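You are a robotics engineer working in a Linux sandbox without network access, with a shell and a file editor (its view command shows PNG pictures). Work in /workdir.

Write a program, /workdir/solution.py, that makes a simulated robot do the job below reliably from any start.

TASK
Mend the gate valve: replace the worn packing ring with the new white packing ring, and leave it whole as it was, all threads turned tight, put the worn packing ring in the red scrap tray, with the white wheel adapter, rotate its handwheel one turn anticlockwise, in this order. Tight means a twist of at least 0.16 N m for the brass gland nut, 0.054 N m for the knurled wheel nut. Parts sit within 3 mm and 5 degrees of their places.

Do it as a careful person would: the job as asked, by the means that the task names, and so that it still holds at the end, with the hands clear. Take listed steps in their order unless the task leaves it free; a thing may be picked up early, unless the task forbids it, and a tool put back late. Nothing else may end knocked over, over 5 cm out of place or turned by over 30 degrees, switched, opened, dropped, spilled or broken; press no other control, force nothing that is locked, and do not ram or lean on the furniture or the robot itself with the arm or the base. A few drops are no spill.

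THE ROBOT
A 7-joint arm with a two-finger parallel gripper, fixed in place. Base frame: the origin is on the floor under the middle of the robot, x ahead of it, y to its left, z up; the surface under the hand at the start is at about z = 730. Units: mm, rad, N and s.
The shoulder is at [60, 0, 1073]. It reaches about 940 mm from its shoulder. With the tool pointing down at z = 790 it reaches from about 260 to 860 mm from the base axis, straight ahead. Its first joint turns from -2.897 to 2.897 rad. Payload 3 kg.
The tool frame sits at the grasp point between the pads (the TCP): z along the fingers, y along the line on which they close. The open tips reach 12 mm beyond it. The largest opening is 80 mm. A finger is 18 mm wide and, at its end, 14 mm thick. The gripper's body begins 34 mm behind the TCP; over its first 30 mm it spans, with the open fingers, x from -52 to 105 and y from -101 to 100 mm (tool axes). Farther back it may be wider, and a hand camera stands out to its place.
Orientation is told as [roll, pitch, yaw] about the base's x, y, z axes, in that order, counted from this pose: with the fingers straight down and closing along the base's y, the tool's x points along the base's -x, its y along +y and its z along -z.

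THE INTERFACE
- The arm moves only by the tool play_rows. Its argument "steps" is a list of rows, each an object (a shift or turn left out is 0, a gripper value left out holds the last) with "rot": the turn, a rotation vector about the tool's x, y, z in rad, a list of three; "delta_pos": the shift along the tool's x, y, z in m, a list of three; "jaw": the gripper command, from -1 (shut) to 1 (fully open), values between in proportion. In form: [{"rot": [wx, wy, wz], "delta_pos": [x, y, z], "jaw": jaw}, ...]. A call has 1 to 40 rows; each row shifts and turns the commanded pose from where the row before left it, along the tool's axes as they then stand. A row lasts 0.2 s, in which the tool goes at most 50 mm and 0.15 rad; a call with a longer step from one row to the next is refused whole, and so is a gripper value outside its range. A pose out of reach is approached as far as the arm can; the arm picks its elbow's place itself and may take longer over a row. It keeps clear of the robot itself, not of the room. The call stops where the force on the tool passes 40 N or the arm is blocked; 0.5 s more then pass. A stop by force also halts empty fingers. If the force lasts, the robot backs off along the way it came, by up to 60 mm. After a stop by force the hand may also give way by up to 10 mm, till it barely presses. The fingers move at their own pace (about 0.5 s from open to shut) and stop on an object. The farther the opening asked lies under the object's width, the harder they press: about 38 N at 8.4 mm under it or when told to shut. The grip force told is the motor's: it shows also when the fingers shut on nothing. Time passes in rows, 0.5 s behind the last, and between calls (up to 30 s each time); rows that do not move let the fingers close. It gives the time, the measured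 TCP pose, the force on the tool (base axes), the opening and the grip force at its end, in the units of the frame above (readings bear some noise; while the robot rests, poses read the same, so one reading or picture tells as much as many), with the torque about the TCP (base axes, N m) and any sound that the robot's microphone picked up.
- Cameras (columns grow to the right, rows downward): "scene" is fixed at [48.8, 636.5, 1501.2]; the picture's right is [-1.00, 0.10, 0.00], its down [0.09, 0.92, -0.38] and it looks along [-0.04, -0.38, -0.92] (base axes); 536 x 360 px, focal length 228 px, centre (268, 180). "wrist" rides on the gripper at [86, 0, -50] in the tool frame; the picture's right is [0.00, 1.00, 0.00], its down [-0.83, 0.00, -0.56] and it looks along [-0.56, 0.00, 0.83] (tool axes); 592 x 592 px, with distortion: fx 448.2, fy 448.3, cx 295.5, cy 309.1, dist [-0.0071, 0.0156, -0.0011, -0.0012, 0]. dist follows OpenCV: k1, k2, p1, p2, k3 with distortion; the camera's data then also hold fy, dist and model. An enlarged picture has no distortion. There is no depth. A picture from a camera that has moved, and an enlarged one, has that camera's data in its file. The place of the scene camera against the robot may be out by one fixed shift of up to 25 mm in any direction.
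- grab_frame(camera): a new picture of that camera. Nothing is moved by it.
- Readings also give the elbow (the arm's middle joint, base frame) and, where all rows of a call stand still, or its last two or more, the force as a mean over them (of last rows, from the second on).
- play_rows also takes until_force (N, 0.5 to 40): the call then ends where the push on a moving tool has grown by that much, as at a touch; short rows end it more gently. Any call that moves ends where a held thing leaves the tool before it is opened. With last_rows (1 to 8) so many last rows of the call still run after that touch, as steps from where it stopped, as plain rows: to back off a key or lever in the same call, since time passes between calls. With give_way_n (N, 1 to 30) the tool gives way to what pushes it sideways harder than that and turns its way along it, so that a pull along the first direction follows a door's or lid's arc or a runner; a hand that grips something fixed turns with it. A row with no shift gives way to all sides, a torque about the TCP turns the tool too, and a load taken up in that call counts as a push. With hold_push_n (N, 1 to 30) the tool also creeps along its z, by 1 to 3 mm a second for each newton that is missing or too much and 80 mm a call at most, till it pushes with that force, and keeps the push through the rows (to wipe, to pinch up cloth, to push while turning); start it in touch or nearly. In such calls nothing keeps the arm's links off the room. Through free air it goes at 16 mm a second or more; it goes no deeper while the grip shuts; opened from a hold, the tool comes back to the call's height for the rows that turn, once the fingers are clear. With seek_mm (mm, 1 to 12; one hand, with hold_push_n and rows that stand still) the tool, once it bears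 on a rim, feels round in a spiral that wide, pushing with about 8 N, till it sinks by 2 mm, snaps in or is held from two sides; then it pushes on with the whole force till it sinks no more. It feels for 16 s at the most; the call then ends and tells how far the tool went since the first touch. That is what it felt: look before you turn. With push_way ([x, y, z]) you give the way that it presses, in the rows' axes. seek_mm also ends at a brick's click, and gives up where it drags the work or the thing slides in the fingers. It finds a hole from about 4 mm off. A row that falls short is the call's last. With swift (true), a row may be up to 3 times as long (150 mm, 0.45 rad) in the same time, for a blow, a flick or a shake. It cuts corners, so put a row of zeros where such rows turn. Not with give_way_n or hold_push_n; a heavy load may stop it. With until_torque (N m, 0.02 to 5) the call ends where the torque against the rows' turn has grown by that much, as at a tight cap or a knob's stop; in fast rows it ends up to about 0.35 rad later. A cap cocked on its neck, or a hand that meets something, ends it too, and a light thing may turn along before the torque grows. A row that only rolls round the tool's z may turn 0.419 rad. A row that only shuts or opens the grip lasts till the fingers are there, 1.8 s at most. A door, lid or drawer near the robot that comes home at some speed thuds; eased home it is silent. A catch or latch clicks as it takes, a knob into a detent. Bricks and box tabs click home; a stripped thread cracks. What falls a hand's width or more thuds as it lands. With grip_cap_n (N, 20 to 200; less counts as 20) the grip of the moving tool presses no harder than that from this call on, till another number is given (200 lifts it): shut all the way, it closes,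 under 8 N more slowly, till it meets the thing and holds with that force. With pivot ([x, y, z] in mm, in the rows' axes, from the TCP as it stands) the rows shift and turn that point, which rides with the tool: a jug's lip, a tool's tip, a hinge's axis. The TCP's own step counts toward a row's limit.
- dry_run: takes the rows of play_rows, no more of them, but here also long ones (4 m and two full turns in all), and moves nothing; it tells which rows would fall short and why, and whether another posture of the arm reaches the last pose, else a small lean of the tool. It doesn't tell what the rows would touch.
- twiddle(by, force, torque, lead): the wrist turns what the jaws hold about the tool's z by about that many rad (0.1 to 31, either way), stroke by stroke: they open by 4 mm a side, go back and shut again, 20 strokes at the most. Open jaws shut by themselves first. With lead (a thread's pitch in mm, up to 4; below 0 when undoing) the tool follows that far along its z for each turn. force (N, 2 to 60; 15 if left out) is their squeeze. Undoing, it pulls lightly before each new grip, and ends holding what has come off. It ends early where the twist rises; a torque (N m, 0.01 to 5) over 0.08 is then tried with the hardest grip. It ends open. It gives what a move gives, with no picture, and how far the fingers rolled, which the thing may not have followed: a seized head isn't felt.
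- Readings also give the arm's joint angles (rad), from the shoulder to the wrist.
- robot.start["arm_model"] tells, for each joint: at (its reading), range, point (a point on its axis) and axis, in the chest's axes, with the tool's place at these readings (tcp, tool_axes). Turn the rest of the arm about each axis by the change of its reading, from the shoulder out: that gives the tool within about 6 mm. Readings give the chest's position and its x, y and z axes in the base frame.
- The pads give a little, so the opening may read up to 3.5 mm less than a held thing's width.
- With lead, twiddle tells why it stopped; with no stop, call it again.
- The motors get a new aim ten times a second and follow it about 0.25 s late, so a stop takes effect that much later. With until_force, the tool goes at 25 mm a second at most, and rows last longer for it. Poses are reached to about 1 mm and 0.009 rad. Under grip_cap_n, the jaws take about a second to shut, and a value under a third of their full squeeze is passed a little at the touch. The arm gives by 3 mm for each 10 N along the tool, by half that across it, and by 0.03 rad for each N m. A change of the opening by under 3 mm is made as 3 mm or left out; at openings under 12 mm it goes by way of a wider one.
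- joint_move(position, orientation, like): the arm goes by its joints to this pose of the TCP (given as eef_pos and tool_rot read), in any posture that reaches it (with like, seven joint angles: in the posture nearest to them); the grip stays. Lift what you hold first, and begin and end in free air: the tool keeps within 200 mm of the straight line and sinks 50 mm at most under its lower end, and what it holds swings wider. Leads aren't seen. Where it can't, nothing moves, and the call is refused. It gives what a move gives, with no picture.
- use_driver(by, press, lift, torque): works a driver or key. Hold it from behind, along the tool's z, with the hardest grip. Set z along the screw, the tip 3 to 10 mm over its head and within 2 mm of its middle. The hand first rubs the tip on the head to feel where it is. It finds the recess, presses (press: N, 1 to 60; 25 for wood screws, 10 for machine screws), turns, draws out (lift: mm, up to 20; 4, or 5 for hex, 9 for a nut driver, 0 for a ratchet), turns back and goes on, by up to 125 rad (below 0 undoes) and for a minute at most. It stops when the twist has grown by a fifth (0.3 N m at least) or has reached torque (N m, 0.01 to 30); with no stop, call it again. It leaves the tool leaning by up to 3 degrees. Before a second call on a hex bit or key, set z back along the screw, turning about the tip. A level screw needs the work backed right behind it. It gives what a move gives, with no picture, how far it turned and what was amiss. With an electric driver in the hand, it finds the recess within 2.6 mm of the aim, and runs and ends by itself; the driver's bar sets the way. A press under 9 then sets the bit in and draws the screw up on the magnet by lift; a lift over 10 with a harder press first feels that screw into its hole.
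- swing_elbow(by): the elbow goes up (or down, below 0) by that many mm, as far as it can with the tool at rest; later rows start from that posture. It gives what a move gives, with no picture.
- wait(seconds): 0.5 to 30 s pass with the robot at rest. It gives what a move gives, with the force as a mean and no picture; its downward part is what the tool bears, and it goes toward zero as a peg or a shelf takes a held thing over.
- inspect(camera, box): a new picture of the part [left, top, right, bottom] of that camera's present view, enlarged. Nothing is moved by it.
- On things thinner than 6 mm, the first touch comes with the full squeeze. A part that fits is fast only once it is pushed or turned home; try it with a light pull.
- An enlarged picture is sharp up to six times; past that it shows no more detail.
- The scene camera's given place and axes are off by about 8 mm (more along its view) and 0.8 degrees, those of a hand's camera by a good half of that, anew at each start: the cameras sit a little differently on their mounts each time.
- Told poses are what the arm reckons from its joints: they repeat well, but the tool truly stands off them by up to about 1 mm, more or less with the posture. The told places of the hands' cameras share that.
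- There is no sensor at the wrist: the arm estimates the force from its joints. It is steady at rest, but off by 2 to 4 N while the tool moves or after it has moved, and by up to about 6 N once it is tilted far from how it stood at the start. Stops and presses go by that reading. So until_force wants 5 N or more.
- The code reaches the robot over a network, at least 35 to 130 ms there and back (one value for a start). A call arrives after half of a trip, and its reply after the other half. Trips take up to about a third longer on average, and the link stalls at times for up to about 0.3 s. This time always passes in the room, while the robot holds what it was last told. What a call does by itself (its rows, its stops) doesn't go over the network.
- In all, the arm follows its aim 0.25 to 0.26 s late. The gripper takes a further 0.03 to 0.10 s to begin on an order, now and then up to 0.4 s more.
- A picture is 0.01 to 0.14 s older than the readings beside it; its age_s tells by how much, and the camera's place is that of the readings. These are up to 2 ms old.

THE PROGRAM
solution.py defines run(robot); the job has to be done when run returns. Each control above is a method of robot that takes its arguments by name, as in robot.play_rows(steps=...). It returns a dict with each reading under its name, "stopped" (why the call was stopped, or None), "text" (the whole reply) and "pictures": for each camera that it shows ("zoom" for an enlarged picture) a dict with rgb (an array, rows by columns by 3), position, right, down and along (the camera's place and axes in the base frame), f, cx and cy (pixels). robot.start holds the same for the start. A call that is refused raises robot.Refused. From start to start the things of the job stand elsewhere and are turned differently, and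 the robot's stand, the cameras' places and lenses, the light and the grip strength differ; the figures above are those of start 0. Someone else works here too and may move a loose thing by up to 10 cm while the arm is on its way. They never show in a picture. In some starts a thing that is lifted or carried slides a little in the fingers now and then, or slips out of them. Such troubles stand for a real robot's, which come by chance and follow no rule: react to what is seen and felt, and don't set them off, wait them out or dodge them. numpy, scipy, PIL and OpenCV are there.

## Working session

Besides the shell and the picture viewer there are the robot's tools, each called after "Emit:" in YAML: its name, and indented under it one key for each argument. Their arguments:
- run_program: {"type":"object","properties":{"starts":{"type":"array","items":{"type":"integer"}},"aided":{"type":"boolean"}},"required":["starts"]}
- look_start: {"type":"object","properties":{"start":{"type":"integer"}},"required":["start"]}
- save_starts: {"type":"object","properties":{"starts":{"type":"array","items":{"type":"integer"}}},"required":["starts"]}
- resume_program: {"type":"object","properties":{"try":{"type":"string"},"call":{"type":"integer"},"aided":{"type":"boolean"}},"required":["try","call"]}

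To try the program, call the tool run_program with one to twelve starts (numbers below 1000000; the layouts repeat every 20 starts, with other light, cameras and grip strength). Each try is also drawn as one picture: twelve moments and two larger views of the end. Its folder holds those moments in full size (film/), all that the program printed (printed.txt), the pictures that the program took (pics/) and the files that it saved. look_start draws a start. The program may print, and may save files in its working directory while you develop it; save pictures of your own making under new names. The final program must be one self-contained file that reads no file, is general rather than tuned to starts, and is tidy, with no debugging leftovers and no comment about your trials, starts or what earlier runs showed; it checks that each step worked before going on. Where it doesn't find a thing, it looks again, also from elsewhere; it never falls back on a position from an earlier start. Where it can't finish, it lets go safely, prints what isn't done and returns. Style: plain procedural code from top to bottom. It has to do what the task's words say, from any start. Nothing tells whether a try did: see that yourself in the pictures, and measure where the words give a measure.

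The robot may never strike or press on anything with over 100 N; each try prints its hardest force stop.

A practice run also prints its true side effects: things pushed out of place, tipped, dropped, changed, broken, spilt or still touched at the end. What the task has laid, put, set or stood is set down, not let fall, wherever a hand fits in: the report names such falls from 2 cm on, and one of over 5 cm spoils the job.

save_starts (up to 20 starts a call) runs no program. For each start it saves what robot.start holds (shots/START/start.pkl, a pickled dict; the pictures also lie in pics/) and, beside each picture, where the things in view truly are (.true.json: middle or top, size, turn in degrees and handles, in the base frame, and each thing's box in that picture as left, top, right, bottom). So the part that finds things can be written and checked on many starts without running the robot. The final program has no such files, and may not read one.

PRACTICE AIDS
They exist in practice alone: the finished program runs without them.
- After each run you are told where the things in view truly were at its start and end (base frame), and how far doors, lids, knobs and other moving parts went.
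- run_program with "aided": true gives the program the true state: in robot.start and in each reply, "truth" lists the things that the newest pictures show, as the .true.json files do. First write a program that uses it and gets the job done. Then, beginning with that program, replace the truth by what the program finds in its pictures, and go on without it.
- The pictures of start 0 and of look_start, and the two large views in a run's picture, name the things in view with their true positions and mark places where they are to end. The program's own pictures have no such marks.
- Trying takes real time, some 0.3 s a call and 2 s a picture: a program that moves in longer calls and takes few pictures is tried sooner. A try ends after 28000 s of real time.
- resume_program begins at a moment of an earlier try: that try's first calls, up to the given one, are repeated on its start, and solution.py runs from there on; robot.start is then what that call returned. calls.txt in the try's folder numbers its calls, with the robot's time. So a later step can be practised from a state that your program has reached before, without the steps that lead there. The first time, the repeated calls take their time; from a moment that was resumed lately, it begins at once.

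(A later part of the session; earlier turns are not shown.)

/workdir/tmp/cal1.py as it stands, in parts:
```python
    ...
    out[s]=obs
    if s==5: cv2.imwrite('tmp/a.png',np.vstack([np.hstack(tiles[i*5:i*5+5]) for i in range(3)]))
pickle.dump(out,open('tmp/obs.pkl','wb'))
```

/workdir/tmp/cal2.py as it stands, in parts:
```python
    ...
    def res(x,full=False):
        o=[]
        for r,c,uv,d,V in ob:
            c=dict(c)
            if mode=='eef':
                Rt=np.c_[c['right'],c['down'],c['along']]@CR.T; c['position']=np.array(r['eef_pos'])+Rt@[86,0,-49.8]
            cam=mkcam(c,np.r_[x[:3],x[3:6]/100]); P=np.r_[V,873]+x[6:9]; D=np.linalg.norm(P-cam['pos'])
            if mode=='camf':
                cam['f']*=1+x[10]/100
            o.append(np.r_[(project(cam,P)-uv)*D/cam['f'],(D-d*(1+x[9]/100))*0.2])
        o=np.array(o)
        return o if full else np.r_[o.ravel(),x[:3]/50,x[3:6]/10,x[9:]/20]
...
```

```bash
mkdir -p /workdir/src; cd /workdir; cat > src/20_vision.py <<'E'

# ---------------------------------------------------------------- outlines
# An outline is an array of edge points in the thing's own frame (origin at the
# middle of its top, z up). Columns: place (3), tangent (3), the way it must face
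# to be seen (3), and a bulge that moves it sideways in the picture (1), which
# gives the silhouette of a rod or tube round it.

def circle(radius, z, count, side=0):
    """side 0: seen from above; 1: seen from outside; -1: seen from inside."""
    a = (np.arange(count) + 0.5) / count * TAU
    c, s, o = np.cos(a), np.sin(a), np.zeros(count)
    facing = np.c_[side * c, side * s, o + (side == 0)]
    return np.c_[radius * c, radius * s, o + z, -s, c, o, facing, o]


def line(a, b, count, facing=(0, 0, 1), bulge=0.0):
    a, b = np.array(a, float), np.array(b, float)
    k = (np.arange(count)[:, None] + 0.5) / count
    rest = np.r_[(b - a) / np.linalg.norm(b - a), facing, bulge]
    return np.c_[a + k * (b - a), np.tile(rest, (count, 1))]


def polygon(corners, z, count, outside=False):
    """Corners run anticlockwise; outside: each side is seen from outside only."""
    sides = []
    for a, b in zip(corners, np.roll(corners, -1, 0)):
        facing = (b[1] - a[1], a[0] - b[0], 0) if outside else (0, 0, 1)
        sides.append(line([*a, z], [*b, z], count, facing))
    return np.vstack(sides)


def regular(sides, across_flats, phase):
    a = phase + np.arange(sides) * TAU / sides
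    return across_flats / 2 / np.cos(np.pi / sides) * np.c_[np.cos(a), np.sin(a)]


def rectangle(length, width):
    return np.array([[1, 1], [-1, 1], [-1, -1], [1, -1]]) * [length / 2, width / 2]


def ring_outline(outer, bore, height, bevel, bore_bevel):
    return np.vstack([circle(outer - bevel, 0, 40), circle(outer, -bevel, 40, 1),
                      circle(bore + bore_bevel, 0, 32), circle(bore, -bore_bevel, 32, -1),
                      circle(outer, bevel - height, 40, 1)])


def lobed_tube(radius, lobe, sharp, tube, z, count, side):
    """Silhouette of a six-lobed rim: outside (side 1) or inside (side -1)."""
    a = (np.arange(count) + 0.5) / count * TAU
    r = radius + lobe * np.cos(6 * a) + sharp * np.cos(12 * a)
    p = np.c_[r * np.cos(a), r * np.sin(a), np.full(count, z)]
    t = np.roll(p, -1, 0) - np.roll(p, 1, 0)
    t /= np.linalg.norm(t, axis=1, keepdims=True)
    return np.c_[p, t, np.tile([0, 0, 1, side * tube], (count, 1))]


# ---------------------------------------------------------------- matching

def project(view, points):
    q = (np.asarray(points, float) - view["at"]) @ view["axes"]
    return q[..., :2] / q[..., 2:] * view["f"] + view["centre"]


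def on_plane(view, pixels, z):
    d = (np.asarray(pixels, float) - view["centre"]) / view["f"]
    ray = np.concatenate([d, np.ones_like(d[..., :1])], -1) @ view["axes"].T
    return view["at"] + ray * (z - view["at"][2]) / ray[..., 2:]


def placed(origin, axes, steps):
    """Poses from steps (shift, then turn, both in the given axes)."""
    turns = Rotation.from_euler("zyx", steps[..., :2:-1]).as_matrix()
    return origin + steps[..., :3] @ axes.T, axes @ turns


def draw(view, outline, origins, axes):
    """Pixels, picture normals and visibility of an outline at many poses."""
    turn = (view["axes"].T @ axes).astype(np.float32).transpose(1, 0, 2)
    shift = ((origins - view["at"]) @ view["axes"]).astype(np.float32).T
    o = outline.T.astype(np.float32)
    q, t, facing = turn @ o[:3] + shift[..., None], turn @ o[3:6], turn @ o[6:9]
    normal = np.array([q[1] * t[2] - t[1] * q[2], t[0] * q[2] - q[0] * t[2]])
    normal /= np.hypot(*normal) + 1e-9
    pixels = q[:2] / q[2]
    if o[9].any():
        slant = np.sqrt(1 + (pixels * normal).sum(0) ** 2)
        pixels += normal * slant * o[9] / q[2]
    pixels = pixels * np.float32(view["f"]) + view["centre"].astype(np.float32)[:, None, None]
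    return pixels, normal, (facing * q).sum(0) < 0


def edge_field(view, blur):
    """Edge direction (as a doubled angle) per pixel, whatever its contrast."""
    smooth = cv2.GaussianBlur(16 * np.sqrt(view["rgb"].astype(np.float32) + 10), (0, 0), blur)
    gx = cv2.Sobel(smooth, cv2.CV_32F, 1, 0) * blur / 8
    gy = cv2.Sobel(smooth, cv2.CV_32F, 0, 1) * blur / 8
    xx, yy, xy = (gx * gx).mean(2), (gy * gy).mean(2), (gx * gy).mean(2)
    return np.dstack([xx - yy, 2 * xy]) / (xx + yy + 1.5)[..., None]


def agreement(view, field, outline, origins, axes):
    scores = []
    for i in range(0, len(origins), 4000):
        (u, v), (nx, ny), seen = draw(view, outline, origins[i:i + 4000], axes[i:i + 4000])
        e = cv2.remap(field, u, v, cv2.INTER_LINEAR)
        along = e[..., 0] * (nx * nx - ny * ny) + e[..., 1] * 2 * nx * ny
        scores.append((along * seen).sum(1) / (seen.sum(1) + 1e-9))
    return np.concatenate(scores)


def edge_points(view, outline, origin, axes, reach):
    """The strongest edge within reach (pixels) of each visible outline point."""
    pixels, normal, seen = draw(view, outline, origin[None], axes[None])
    pixels, normal = pixels[:, 0].T, normal[:, 0].T
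    smooth = cv2.GaussianBlur(view["rgb"].astype(np.float32), (0, 0), 0.9)
    offsets = np.arange(-reach - 0.5, reach + 0.51, 0.25)
    probe = pixels[:, None] + offsets[:, None] * normal[:, None]
    tangent = normal[:, None, ::-1] * [1, -1]
    profile = sum(cv2.remap(smooth, (probe + k * tangent).astype(np.float32), None, cv2.INTER_CUBIC)
                  for k in (-1.5, 0, 1.5)) / 3
    slope = np.linalg.norm(profile[:, 4:] - profile[:, :-4], axis=2)
    peak = slope.argmax(1)
    good = seen[0] & (peak > 0) & (peak < slope.shape[1] - 1) & (slope.max(1) > 1.5)
    good &= (pixels > 3).all(1) & (pixels < np.array(smooth.shape[1::-1]) - 4).all(1)
    return (pixels + offsets[peak + 2, None] * normal)[good], good


def misses(view, outline, origin, axes, points):
    """How far (pixels) the drawn outline runs from the edge points found for it."""
    pixels, normal, _ = draw(view, outline, origin[None], axes[None])
    return ((pixels[:, 0].T - points) * normal[:, 0].T).sum(1)


def match(view, outline, origin, span, axes=np.eye(3), grain=0.13):
    """Finds an outline within +-span (3 shifts, 3 turns) of a pose.

    grain is the size (mm) of the finest detail to be matched. Returns the
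    origin, the axes and a score from about 0 (nothing) to 1 (every edge seen).
    """
    origin, span = np.array(origin, float), np.array(span, float)
    scale = view["f"] / abs((origin - view["at"]) @ view["axes"][:, 2])
    size = np.linalg.norm(outline[:, :2], axis=1).max()
    lever = np.array([1, 1, 1, size, size, size])
    grain = max(grain, 0.9 / scale)
    coarse = max(3 * grain, 0.45)
    cells = np.maximum(1, span * lever / coarse / [1, 1, 2, 3, 3, 1.5]).prod()
    random = np.random.default_rng(0)
    steps = random.uniform(-1, 1, (int(np.clip(8 * cells, 3000, 120000)), 6)) * span
    for blur in np.geomspace(coarse, grain, 5):
        field = edge_field(view, max(0.9, blur * scale))
        for _ in range(2):
            scores = agreement(view, field, outline, *placed(origin, axes, steps))
            best = steps[np.argsort(-scores)[:150]]
            jitter = random.normal(size=(3000, 6)) * blur / lever * random.choice([0.5, 1.5], (3000, 1))
            slide = (origin - view["at"]) @ axes
            slide *= 8 * blur / np.linalg.norm(slide) * (span[2] > 0)
            jitter[:, :3] += random.normal(size=(3000, 1)) * slide
            steps = np.vstack([best, np.clip(np.repeat(best, 20, 0) + jitter, -span, span)])
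    step, free = best[0], span > 0

    def pose(values):
        step[free] = values
        return placed(origin, axes, step)

    for reach in (2.2, 1.6):
        points, good = edge_points(view, outline, *pose(step[free]), max(1.5, reach * grain * scale))
        if good.sum() < 15:
            break
        before = step[free].copy()
        fit = least_squares(
            lambda x: np.r_[misses(view, outline[good], *pose(before + x / lever[free]), points), 0.2 * x],
            np.zeros(free.sum()), loss="cauchy", f_scale=0.6, diff_step=None, jac="3-point", method="trf")
        pose(before + fit.x / lever[free])
    found, turned = pose(step[free])
    return found, turned, float(agreement(view, field, outline, found[None], turned[None])[0])
E
python3 - <<'E'
s=open('/workdir/src/20_vision.py').read()
# double precision for single poses so that numeric derivatives are clean
s=s.replace('''    turn = (view["axes"].T @ axes).astype(np.float32).transpose(1, 0, 2)
    shift = ((origins - view["at"]) @ view["axes"]).astype(np.float32).T
    o = outline.T.astype(np.float32)
''','''    kind = np.float32 if len(origins) > 1 else np.float64
    turn = (view["axes"].T @ axes).astype(kind).transpose(1, 0, 2)
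    shift = ((origins - view["at"]) @ view["axes"]).astype(kind).T
    o = outline.T.astype(kind)
''').replace('''pixels * np.float32(view["f"]) + view["centre"].astype(np.float32)[:, None, None]''','''pixels * kind(view["f"]) + view["centre"].astype(kind)[:, None, None]''')
s=s.replace('cv2.remap(field, u, v, cv2.INTER_LINEAR)','cv2.remap(field, u.astype(np.float32), v.astype(np.float32), cv2.INTER_LINEAR)')
s=s.replace(', diff_step=None, jac="3-point", method="trf")',')')
open('/workdir/src/20_vision.py','w').write(s)
E
cat > tmp/geo.py <<'E'
import numpy as np, cv2, json, glob, time
from scipy.spatial.transform import Rotation
from scipy.optimize import least_squares
TAU=2*np.pi
np.set_printoptions(precision=2,suppress=True,linewidth=200)
exec(open('src/20_vision.py').read())
a=np.radians(34.2); CR=np.c_[[0,1,0],[-np.cos(a),0,-np.sin(a)],[-np.sin(a),0,np.cos(a)]]
M3=np.r_[CR.T@[-6.4,1.75,-1.15],np.array([-0.76,-0.05,-0.11])/100]
def load(run,name,mount=M3):
    f=glob.glob(f'runs/{run}_*/pics/{name}_*.png')[0]; c=json.load(open(f[:-3]+'json')); rgb=cv2.imread(f)[...,::-1].copy()
    if 'dist' in c: rgb=cv2.undistort(rgb,np.array([[c['f'],0,c['cx']],[0,c['fy'],c['cy']],[0,0,1]]),np.array(c['dist']))
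    R=np.c_[c['right'],c['down'],c['along']]; u,_,v=np.linalg.svd(R); R=u@v
    return dict(at=np.array(c['position'])+R@mount[:3]-[.43,.95,.2],axes=R@Rotation.from_rotvec(mount[3:]).as_matrix(),f=c['f'],centre=np.array([c['cx'],c['cy']]),rgb=rgb)
def Rz(d): return Rotation.from_euler('z',d,degrees=True).as_matrix()
def overlay(view,outline,o,R,size=450,pad=1.15):
    p,n,seen=draw(view,outline,o[None],R[None]); p=p[:,0].T[seen[0]]; c=(p.max(0)+p.min(0))/2; h=(p.max(0)-p.min(0)).max()/2*pad; k=size/2/h
    im=cv2.warpAffine(view['rgb'][...,::-1],np.array([[k,0,size/2-k*c[0]],[0,k,size/2-k*c[1]]]),(size,size),flags=cv2.INTER_CUBIC)
    for u in (p-c)*k+size/2: cv2.circle(im,tuple(np.round(u*16).astype(int)),14,(0,255,0),-1,cv2.LINE_AA,4)
    return im
def tiles(T,cols,out='tmp/a.png'):
    T=T+[np.zeros_like(T[0])]*(-len(T)%cols); cv2.imwrite(out,np.vstack([np.hstack(T[i:i+cols]) for i in range(0,len(T),cols)]))
def fitshape(make,g0,obs,grain=.13,reaches=(.4,.3,.25,.2),fixed=()):
    """obs: (view, origin, axes, span)"""
    g=np.array(g0,float); P=[match(v,make(g),o,sp,R,grain)[:2] for v,o,R,sp in obs]; fr=[np.array(o[3])>0 for o in obs]
    for reach in reaches:
        E=[edge_points(o[0],make(g),*p,max(1.5,reach*o[0]['f']/np.linalg.norm(o[0]['at']-p[0]))) for o,p in zip(obs,P)]
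        def poses(x): return [placed(*p,x[6*i:6*i+6]*f*[1,1,1,.1,.1,.1]) for i,(p,f) in enumerate(zip(P,fr))]
        w=np.ones(len(g))*.3; w[list(fixed)]=1000
        def res(x): 
            m=make(g+x[:len(g)]); return np.concatenate([misses(o[0],m[e[1]],*p,e[0]) for o,p,e in zip(obs,poses(x[len(g):]),E)]+[x[:len(g)]*w,x[len(g):]*.2])
        x=least_squares(res,np.zeros(len(g)+6*len(obs)),loss='soft_l1',f_scale=.6).x; P=poses(x[len(g):]); g=g+x[:len(g)]
    print('shape',g)
    for o,p in zip(obs,P): print('   ',p[0],Rotation.from_matrix(p[1]).as_euler('xyz',degrees=True),agreement(o[0],edge_field(o[0],max(.9,grain*o[0]['f']/np.linalg.norm(o[0]['at']-p[0]))),make(g),p[0][None],p[1][None]))
    return [overlay(o[0],make(g),*p) for o,p in zip(obs,P)]
E
ls runs/008_start3/pics/*zoom.png runs/009_start3/pics/*zoom.png runs/010_start3/pics/*zoom.png| sed 's/.*runs.//;s/_start3.pics//;s/_zoom.png//' | tr '\n' ' '
cat > tmp/g1.py <<'E'
exec(open('tmp/geo.py').read())
I=np.eye(3); T=[]; tab=[3,3,0,0,0,0]; hand=[3,3,3,0,.1,0]
t=time.time()
T+=fitshape(lambda g:ring_outline(*g),[7.8,4.6,7,.5,.7],[(load('008','100'),[540,-120,737],I,tab),(load('008','093'),[445,-20,896],I,hand),(load('009','157'),[445,-20,888],I,hand)])
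T+=fitshape(lambda g:ring_outline(*g),[7.5,4.6,8,.5,.7],[(load('003','025'),[465,250,752],I,tab),(load('003','028'),[465,250,752],I,tab),(load('009','137'),[445,-20,889],I,hand),(load('008','114'),[445,-20,890],I,hand)])
def gland(g):
    h=regular(6,g[0],0)
    return np.vstack([polygon(h,0,10),polygon(h,-g[1],8,True),circle(g[2],0,40)]+[line([*c,0],[*c,-g[1]],8,(*c,0)) for c in h])
T+=fitshape(gland,[24,26.5,4.6],[(load('008','076') if glob.glob('runs/008*/pics/076*') else load('008',sorted(glob.glob('runs/008*/pics/*zoom.png'))[-13].split('/')[-1][:3]),[541,-60,756.5],I,[3,3,0,0,0,.2]),(load('009','174'),[446,-20,905],I,[3,3,3,0,.1,.1])])
print(time.time()-t); tiles(T,3)
E
python3 tmp/g1.py
```

```text
008/077 008/081 008/083 008/084 008/089 008/091 008/093 008/100 008/103 008/107 008/109 008/112 008/114 009/121 009/137 009/139 009/141 009/157 009/160 009/174 010/197 010/215 010/217 shape [7.69 4.23 6.96 0.42 0.75]
    [ 538.47 -119.74  737.  ] [0. 0. 0.] [0.91]
    [443.98 -20.35 895.71] [0.   0.08 0.  ] [0.8]
    [445.19 -20.35 888.68] [ 0.   -0.14  0.  ] [0.77]
shape [7.66 4.24 7.91 0.56 0.75]
    [463.76 249.09 752.  ] [0. 0. 0.] [0.87]
    [461.97 249.5  752.  ] [0. 0. 0.] [0.35]
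    [443.74 -20.51 889.26] [ 0.  -0.1  0. ] [0.73]
    [443.57 -20.32 890.03] [0.  0.1 0. ] [0.65]
shape [23.43 25.85  4.5 ]
    [539.16 -60.46 756.5 ] [ 0.    0.   -0.41] [0.89]
    [446.61 -21.09 904.59] [ 0.   -0.09 -0.38] [0.88]
5.609785079956055
```

View /workdir/tmp/a.png

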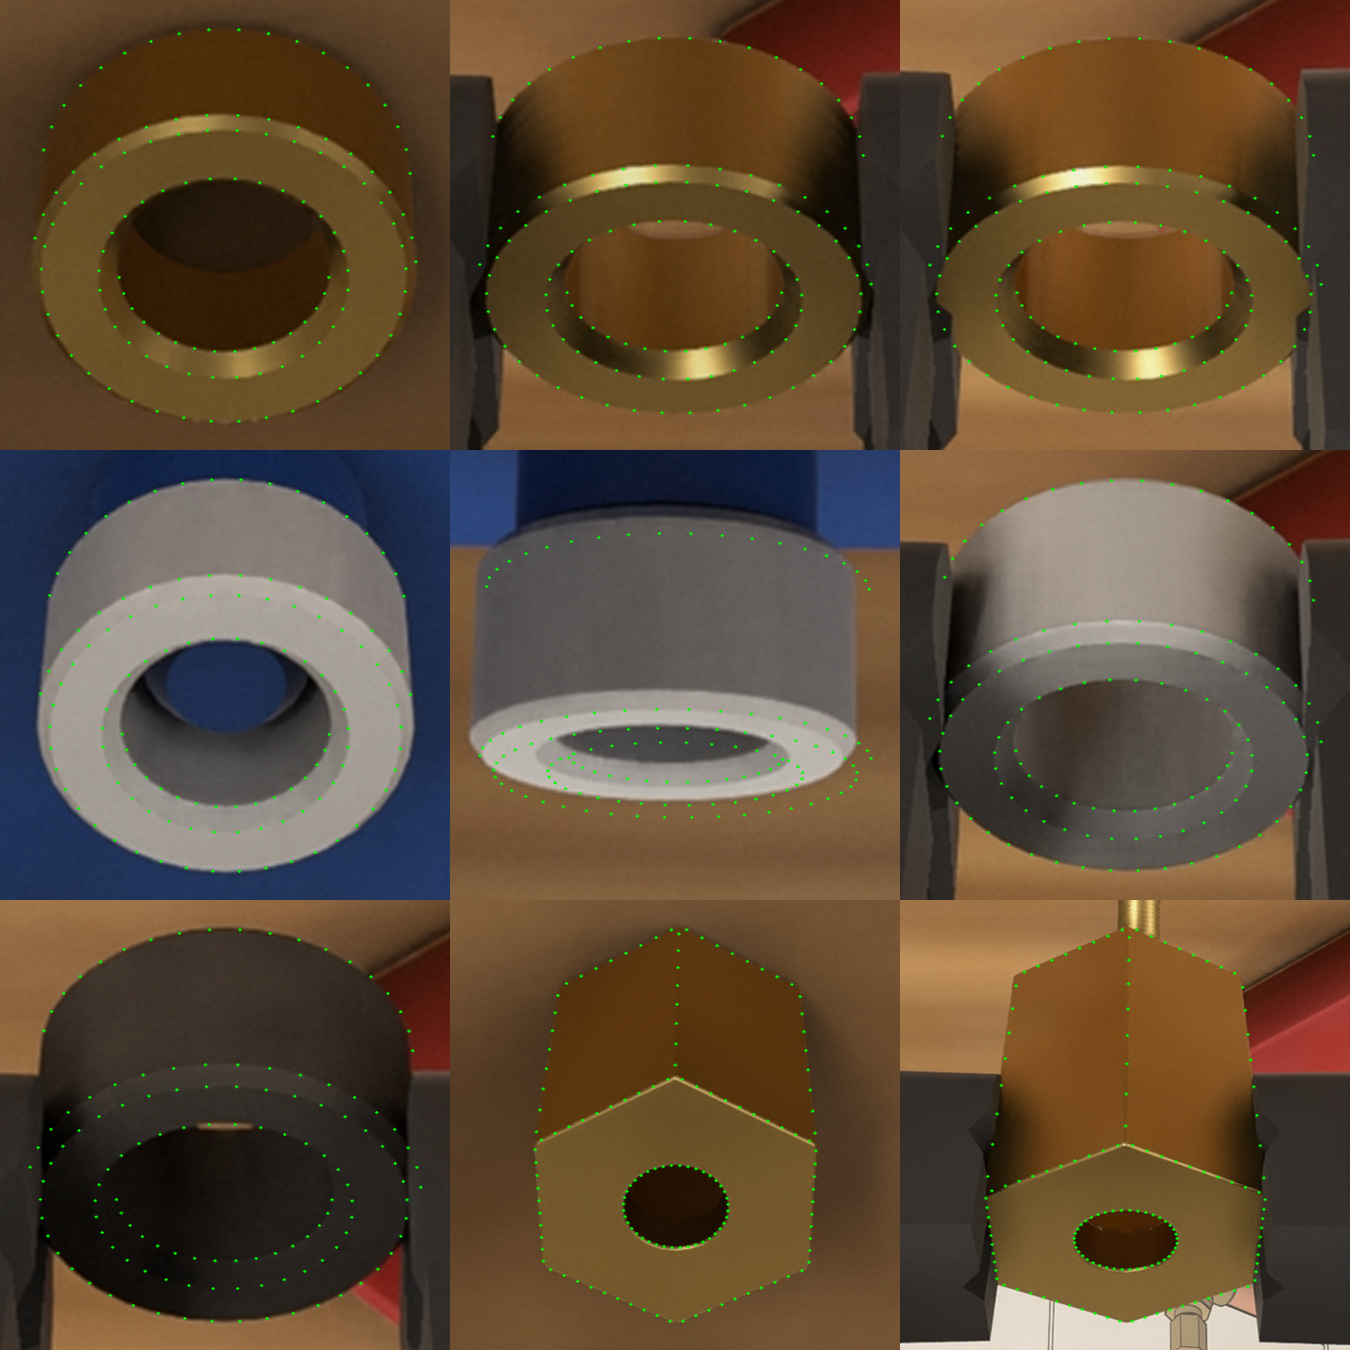

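```bash
cd /workdir; ls; ls src tmp runs | head -100; cat src/20_vision.py
```

```text
pics
runs
shots
solution.py
src
start0
tmp
runs:
002_start1
003_start3
004_start3
005_start3
006_start3
007_start3
008_start3
009_start3
010_start3
011_start3
012_start3
013_start3
014_start3
015_start3
016_start0
016_start12
016_start3
016_start5

src:
20_vision.py

tmp:
S.png
W.png
a.png
b.png
cal1.py
cal2.py
g1.py
geo.py
lib0.py
mont.py
obs.pkl
sheet.py
vis0.py

# ---------------------------------------------------------------- outlines
# An outline is an array of edge points in the thing's own frame (origin at the
# middle of its top, z up). Columns: place (3), tangent (3), the way it must face
# to be seen (3), and a bulge that moves it sideways in the picture (1), which
# gives the silhouette of a rod or tube round it.

def circle(radius, z, count, side=0):
    """side 0: seen from above; 1: seen from outside; -1: seen from inside."""
    a = (np.arange(count) + 0.5) / count * TAU
    c, s, o = np.cos(a), np.sin(a), np.zeros(count)
    facing = np.c_[side * c, side * s, o + (side == 0)]
    return np.c_[radius * c, radius * s, o + z, -s, c, o, facing, o]


def line(a, b, count, facing=(0, 0, 1), bulge=0.0):
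    a, b = np.array(a, float), np.array(b, float)
    k = (np.arange(count)[:, None] + 0.5) / count
    rest = np.r_[(b - a) / np.linalg.norm(b - a), facing, bulge]
    return np.c_[a + k * (b - a), np.tile(rest, (count, 1))]


def polygon(corners, z, count, outside=False):
    """Corners run anticlockwise; outside: each side is seen from outside only."""
    sides = []
    for a, b in zip(corners, np.roll(corners, -1, 0)):
        facing = (b[1] - a[1], a[0] - b[0], 0) if outside else (0, 0, 1)
        sides.append(line([*a, z], [*b, z], count, facing))
    return np.vstack(sides)


def regular(sides, across_flats, phase):
    a = phase + np.arange(sides) * TAU / sides
    return across_flats / 2 / np.cos(np.pi / sides) * np.c_[np.cos(a), np.sin(a)]


def rectangle(length, width):
    return np.array([[1, 1], [-1, 1], [-1, -1], [1, -1]]) * [length / 2, width / 2]


def ring_outline(outer, bore, height, bevel, bore_bevel):
    return np.vstack([circle(outer - bevel, 0, 40), circle(outer, -bevel, 40, 1),
                      circle(bore + bore_bevel, 0, 32), circle(bore, -bore_bevel, 32, -1),
                      circle(outer, bevel - height, 40, 1)])


def lobed_tube(radius, lobe, sharp, tube, z, count, side):
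    """Silhouette of a six-lobed rim: outside (side 1) or inside (side -1)."""
    a = (np.arange(count) + 0.5) / count * TAU
    r = radius + lobe * np.cos(6 * a) + sharp * np.cos(12 * a)
    p = np.c_[r * np.cos(a), r * np.sin(a), np.full(count, z)]
    t = np.roll(p, -1, 0) - np.roll(p, 1, 0)
    t /= np.linalg.norm(t, axis=1, keepdims=True)
    return np.c_[p, t, np.tile([0, 0, 1, side * tube], (count, 1))]


# ---------------------------------------------------------------- matching

def project(view, points):
    q = (np.asarray(points, float) - view["at"]) @ view["axes"]
    return q[..., :2] / q[..., 2:] * view["f"] + view["centre"]


def on_plane(view, pixels, z):
    d = (np.asarray(pixels, float) - view["centre"]) / view["f"]
    ray = np.concatenate([d, np.ones_like(d[..., :1])], -1) @ view["axes"].T
    return view["at"] + ray * (z - view["at"][2]) / ray[..., 2:]


def placed(origin, axes, steps):
    """Poses from steps (shift, then turn, both in the given axes)."""
    turns = Rotation.from_euler("zyx", steps[..., :2:-1]).as_matrix()
    return origin + steps[..., :3] @ axes.T, axes @ turns


def draw(view, outline, origins, axes):
    """Pixels, picture normals and visibility of an outline at many poses."""
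    kind = np.float32 if len(origins) > 1 else np.float64
    turn = (view["axes"].T @ axes).astype(kind).transpose(1, 0, 2)
    shift = ((origins - view["at"]) @ view["axes"]).astype(kind).T
    o = outline.T.astype(kind)
    q, t, facing = turn @ o[:3] + shift[..., None], turn @ o[3:6], turn @ o[6:9]
    normal = np.array([q[1] * t[2] - t[1] * q[2], t[0] * q[2] - q[0] * t[2]])
    normal /= np.hypot(*normal) + 1e-9
    pixels = q[:2] / q[2]
    if o[9].any():
        slant = np.sqrt(1 + (pixels * normal).sum(0) ** 2)
        pixels += normal * slant * o[9] / q[2]
    pixels = pixels * kind(view["f"]) + view["centre"].astype(kind)[:, None, None]
    return pixels, normal, (facing * q).sum(0) < 0


def edge_field(view, blur):
    """Edge direction (as a doubled angle) per pixel, whatever its contrast."""
    smooth = cv2.GaussianBlur(16 * np.sqrt(view["rgb"].astype(np.float32) + 10), (0, 0), blur)
    gx = cv2.Sobel(smooth, cv2.CV_32F, 1, 0) * blur / 8
    gy = cv2.Sobel(smooth, cv2.CV_32F, 0, 1) * blur / 8
    xx, yy, xy = (gx * gx).mean(2), (gy * gy).mean(2), (gx * gy).mean(2)
    return np.dstack([xx - yy, 2 * xy]) / (xx + yy + 1.5)[..., None]


def agreement(view, field, outline, origins, axes):
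    scores = []
    for i in range(0, len(origins), 4000):
        (u, v), (nx, ny), seen = draw(view, outline, origins[i:i + 4000], axes[i:i + 4000])
        e = cv2.remap(field, u.astype(np.float32), v.astype(np.float32), cv2.INTER_LINEAR)
        along = e[..., 0] * (nx * nx - ny * ny) + e[..., 1] * 2 * nx * ny
        scores.append((along * seen).sum(1) / (seen.sum(1) + 1e-9))
    return np.concatenate(scores)


def edge_points(view, outline, origin, axes, reach):
    """The strongest edge within reach (pixels) of each visible outline point."""
    pixels, normal, seen = draw(view, outline, origin[None], axes[None])
    pixels, normal = pixels[:, 0].T, normal[:, 0].T
    smooth = cv2.GaussianBlur(view["rgb"].astype(np.float32), (0, 0), 0.9)
    offsets = np.arange(-reach - 0.5, reach + 0.51, 0.25)
    probe = pixels[:, None] + offsets[:, None] * normal[:, None]
    tangent = normal[:, None, ::-1] * [1, -1]
    profile = sum(cv2.remap(smooth, (probe + k * tangent).astype(np.float32), None, cv2.INTER_CUBIC)
                  for k in (-1.5, 0, 1.5)) / 3
    slope = np.linalg.norm(profile[:, 4:] - profile[:, :-4], axis=2)
    peak = slope.argmax(1)
    good = seen[0] & (peak > 0) & (peak < slope.shape[1] - 1) & (slope.max(1) > 1.5)
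    good &= (pixels > 3).all(1) & (pixels < np.array(smooth.shape[1::-1]) - 4).all(1)
    return (pixels + offsets[peak + 2, None] * normal)[good], good


def misses(view, outline, origin, axes, points):
    """How far (pixels) the drawn outline runs from the edge points found for it."""
    pixels, normal, _ = draw(view, outline, origin[None], axes[None])
    return ((pixels[:, 0].T - points) * normal[:, 0].T).sum(1)


def match(view, outline, origin, span, axes=np.eye(3), grain=0.13):
    """Finds an outline within +-span (3 shifts, 3 turns) of a pose.

    grain is the size (mm) of the finest detail to be matched. Returns the
    origin, the axes and a score from about 0 (nothing) to 1 (every edge seen).
    """
    origin, span = np.array(origin, float), np.array(span, float)
    scale = view["f"] / abs((origin - view["at"]) @ view["axes"][:, 2])
    size = np.linalg.norm(outline[:, :2], axis=1).max()
    lever = np.array([1, 1, 1, size, size, size])
    grain = max(grain, 0.9 / scale)
    coarse = max(3 * grain, 0.45)
    cells = np.maximum(1, span * lever / coarse / [1, 1, 2, 3, 3, 1.5]).prod()
    random = np.random.default_rng(0)
    steps = random.uniform(-1, 1, (int(np.clip(8 * cells, 3000, 120000)), 6)) * span
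    for blur in np.geomspace(coarse, grain, 5):
        field = edge_field(view, max(0.9, blur * scale))
        for _ in range(2):
            scores = agreement(view, field, outline, *placed(origin, axes, steps))
            best = steps[np.argsort(-scores)[:150]]
            jitter = random.normal(size=(3000, 6)) * blur / lever * random.choice([0.5, 1.5], (3000, 1))
            slide = (origin - view["at"]) @ axes
            slide *= 8 * blur / np.linalg.norm(slide) * (span[2] > 0)
            jitter[:, :3] += random.normal(size=(3000, 1)) * slide
            steps = np.vstack([best, np.clip(np.repeat(best, 20, 0) + jitter, -span, span)])
    step, free = best[0], span > 0

    def pose(values):
        step[free] = values
        return placed(origin, axes, step)

    for reach in (2.2, 1.6):
        points, good = edge_points(view, outline, *pose(step[free]), max(1.5, reach * grain * scale))
        if good.sum() < 15:
            break
        before = step[free].copy()
        fit = least_squares(
            lambda x: np.r_[misses(view, outline[good], *pose(before + x / lever[free]), points), 0.2 * x],
            np.zeros(free.sum()), loss="cauchy", f_scale=0.6)
        pose(before + fit.x / lever[free])
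    found, turned = pose(step[free])
    return found, turned, float(agreement(view, field, outline, found[None], turned[None])[0])
```

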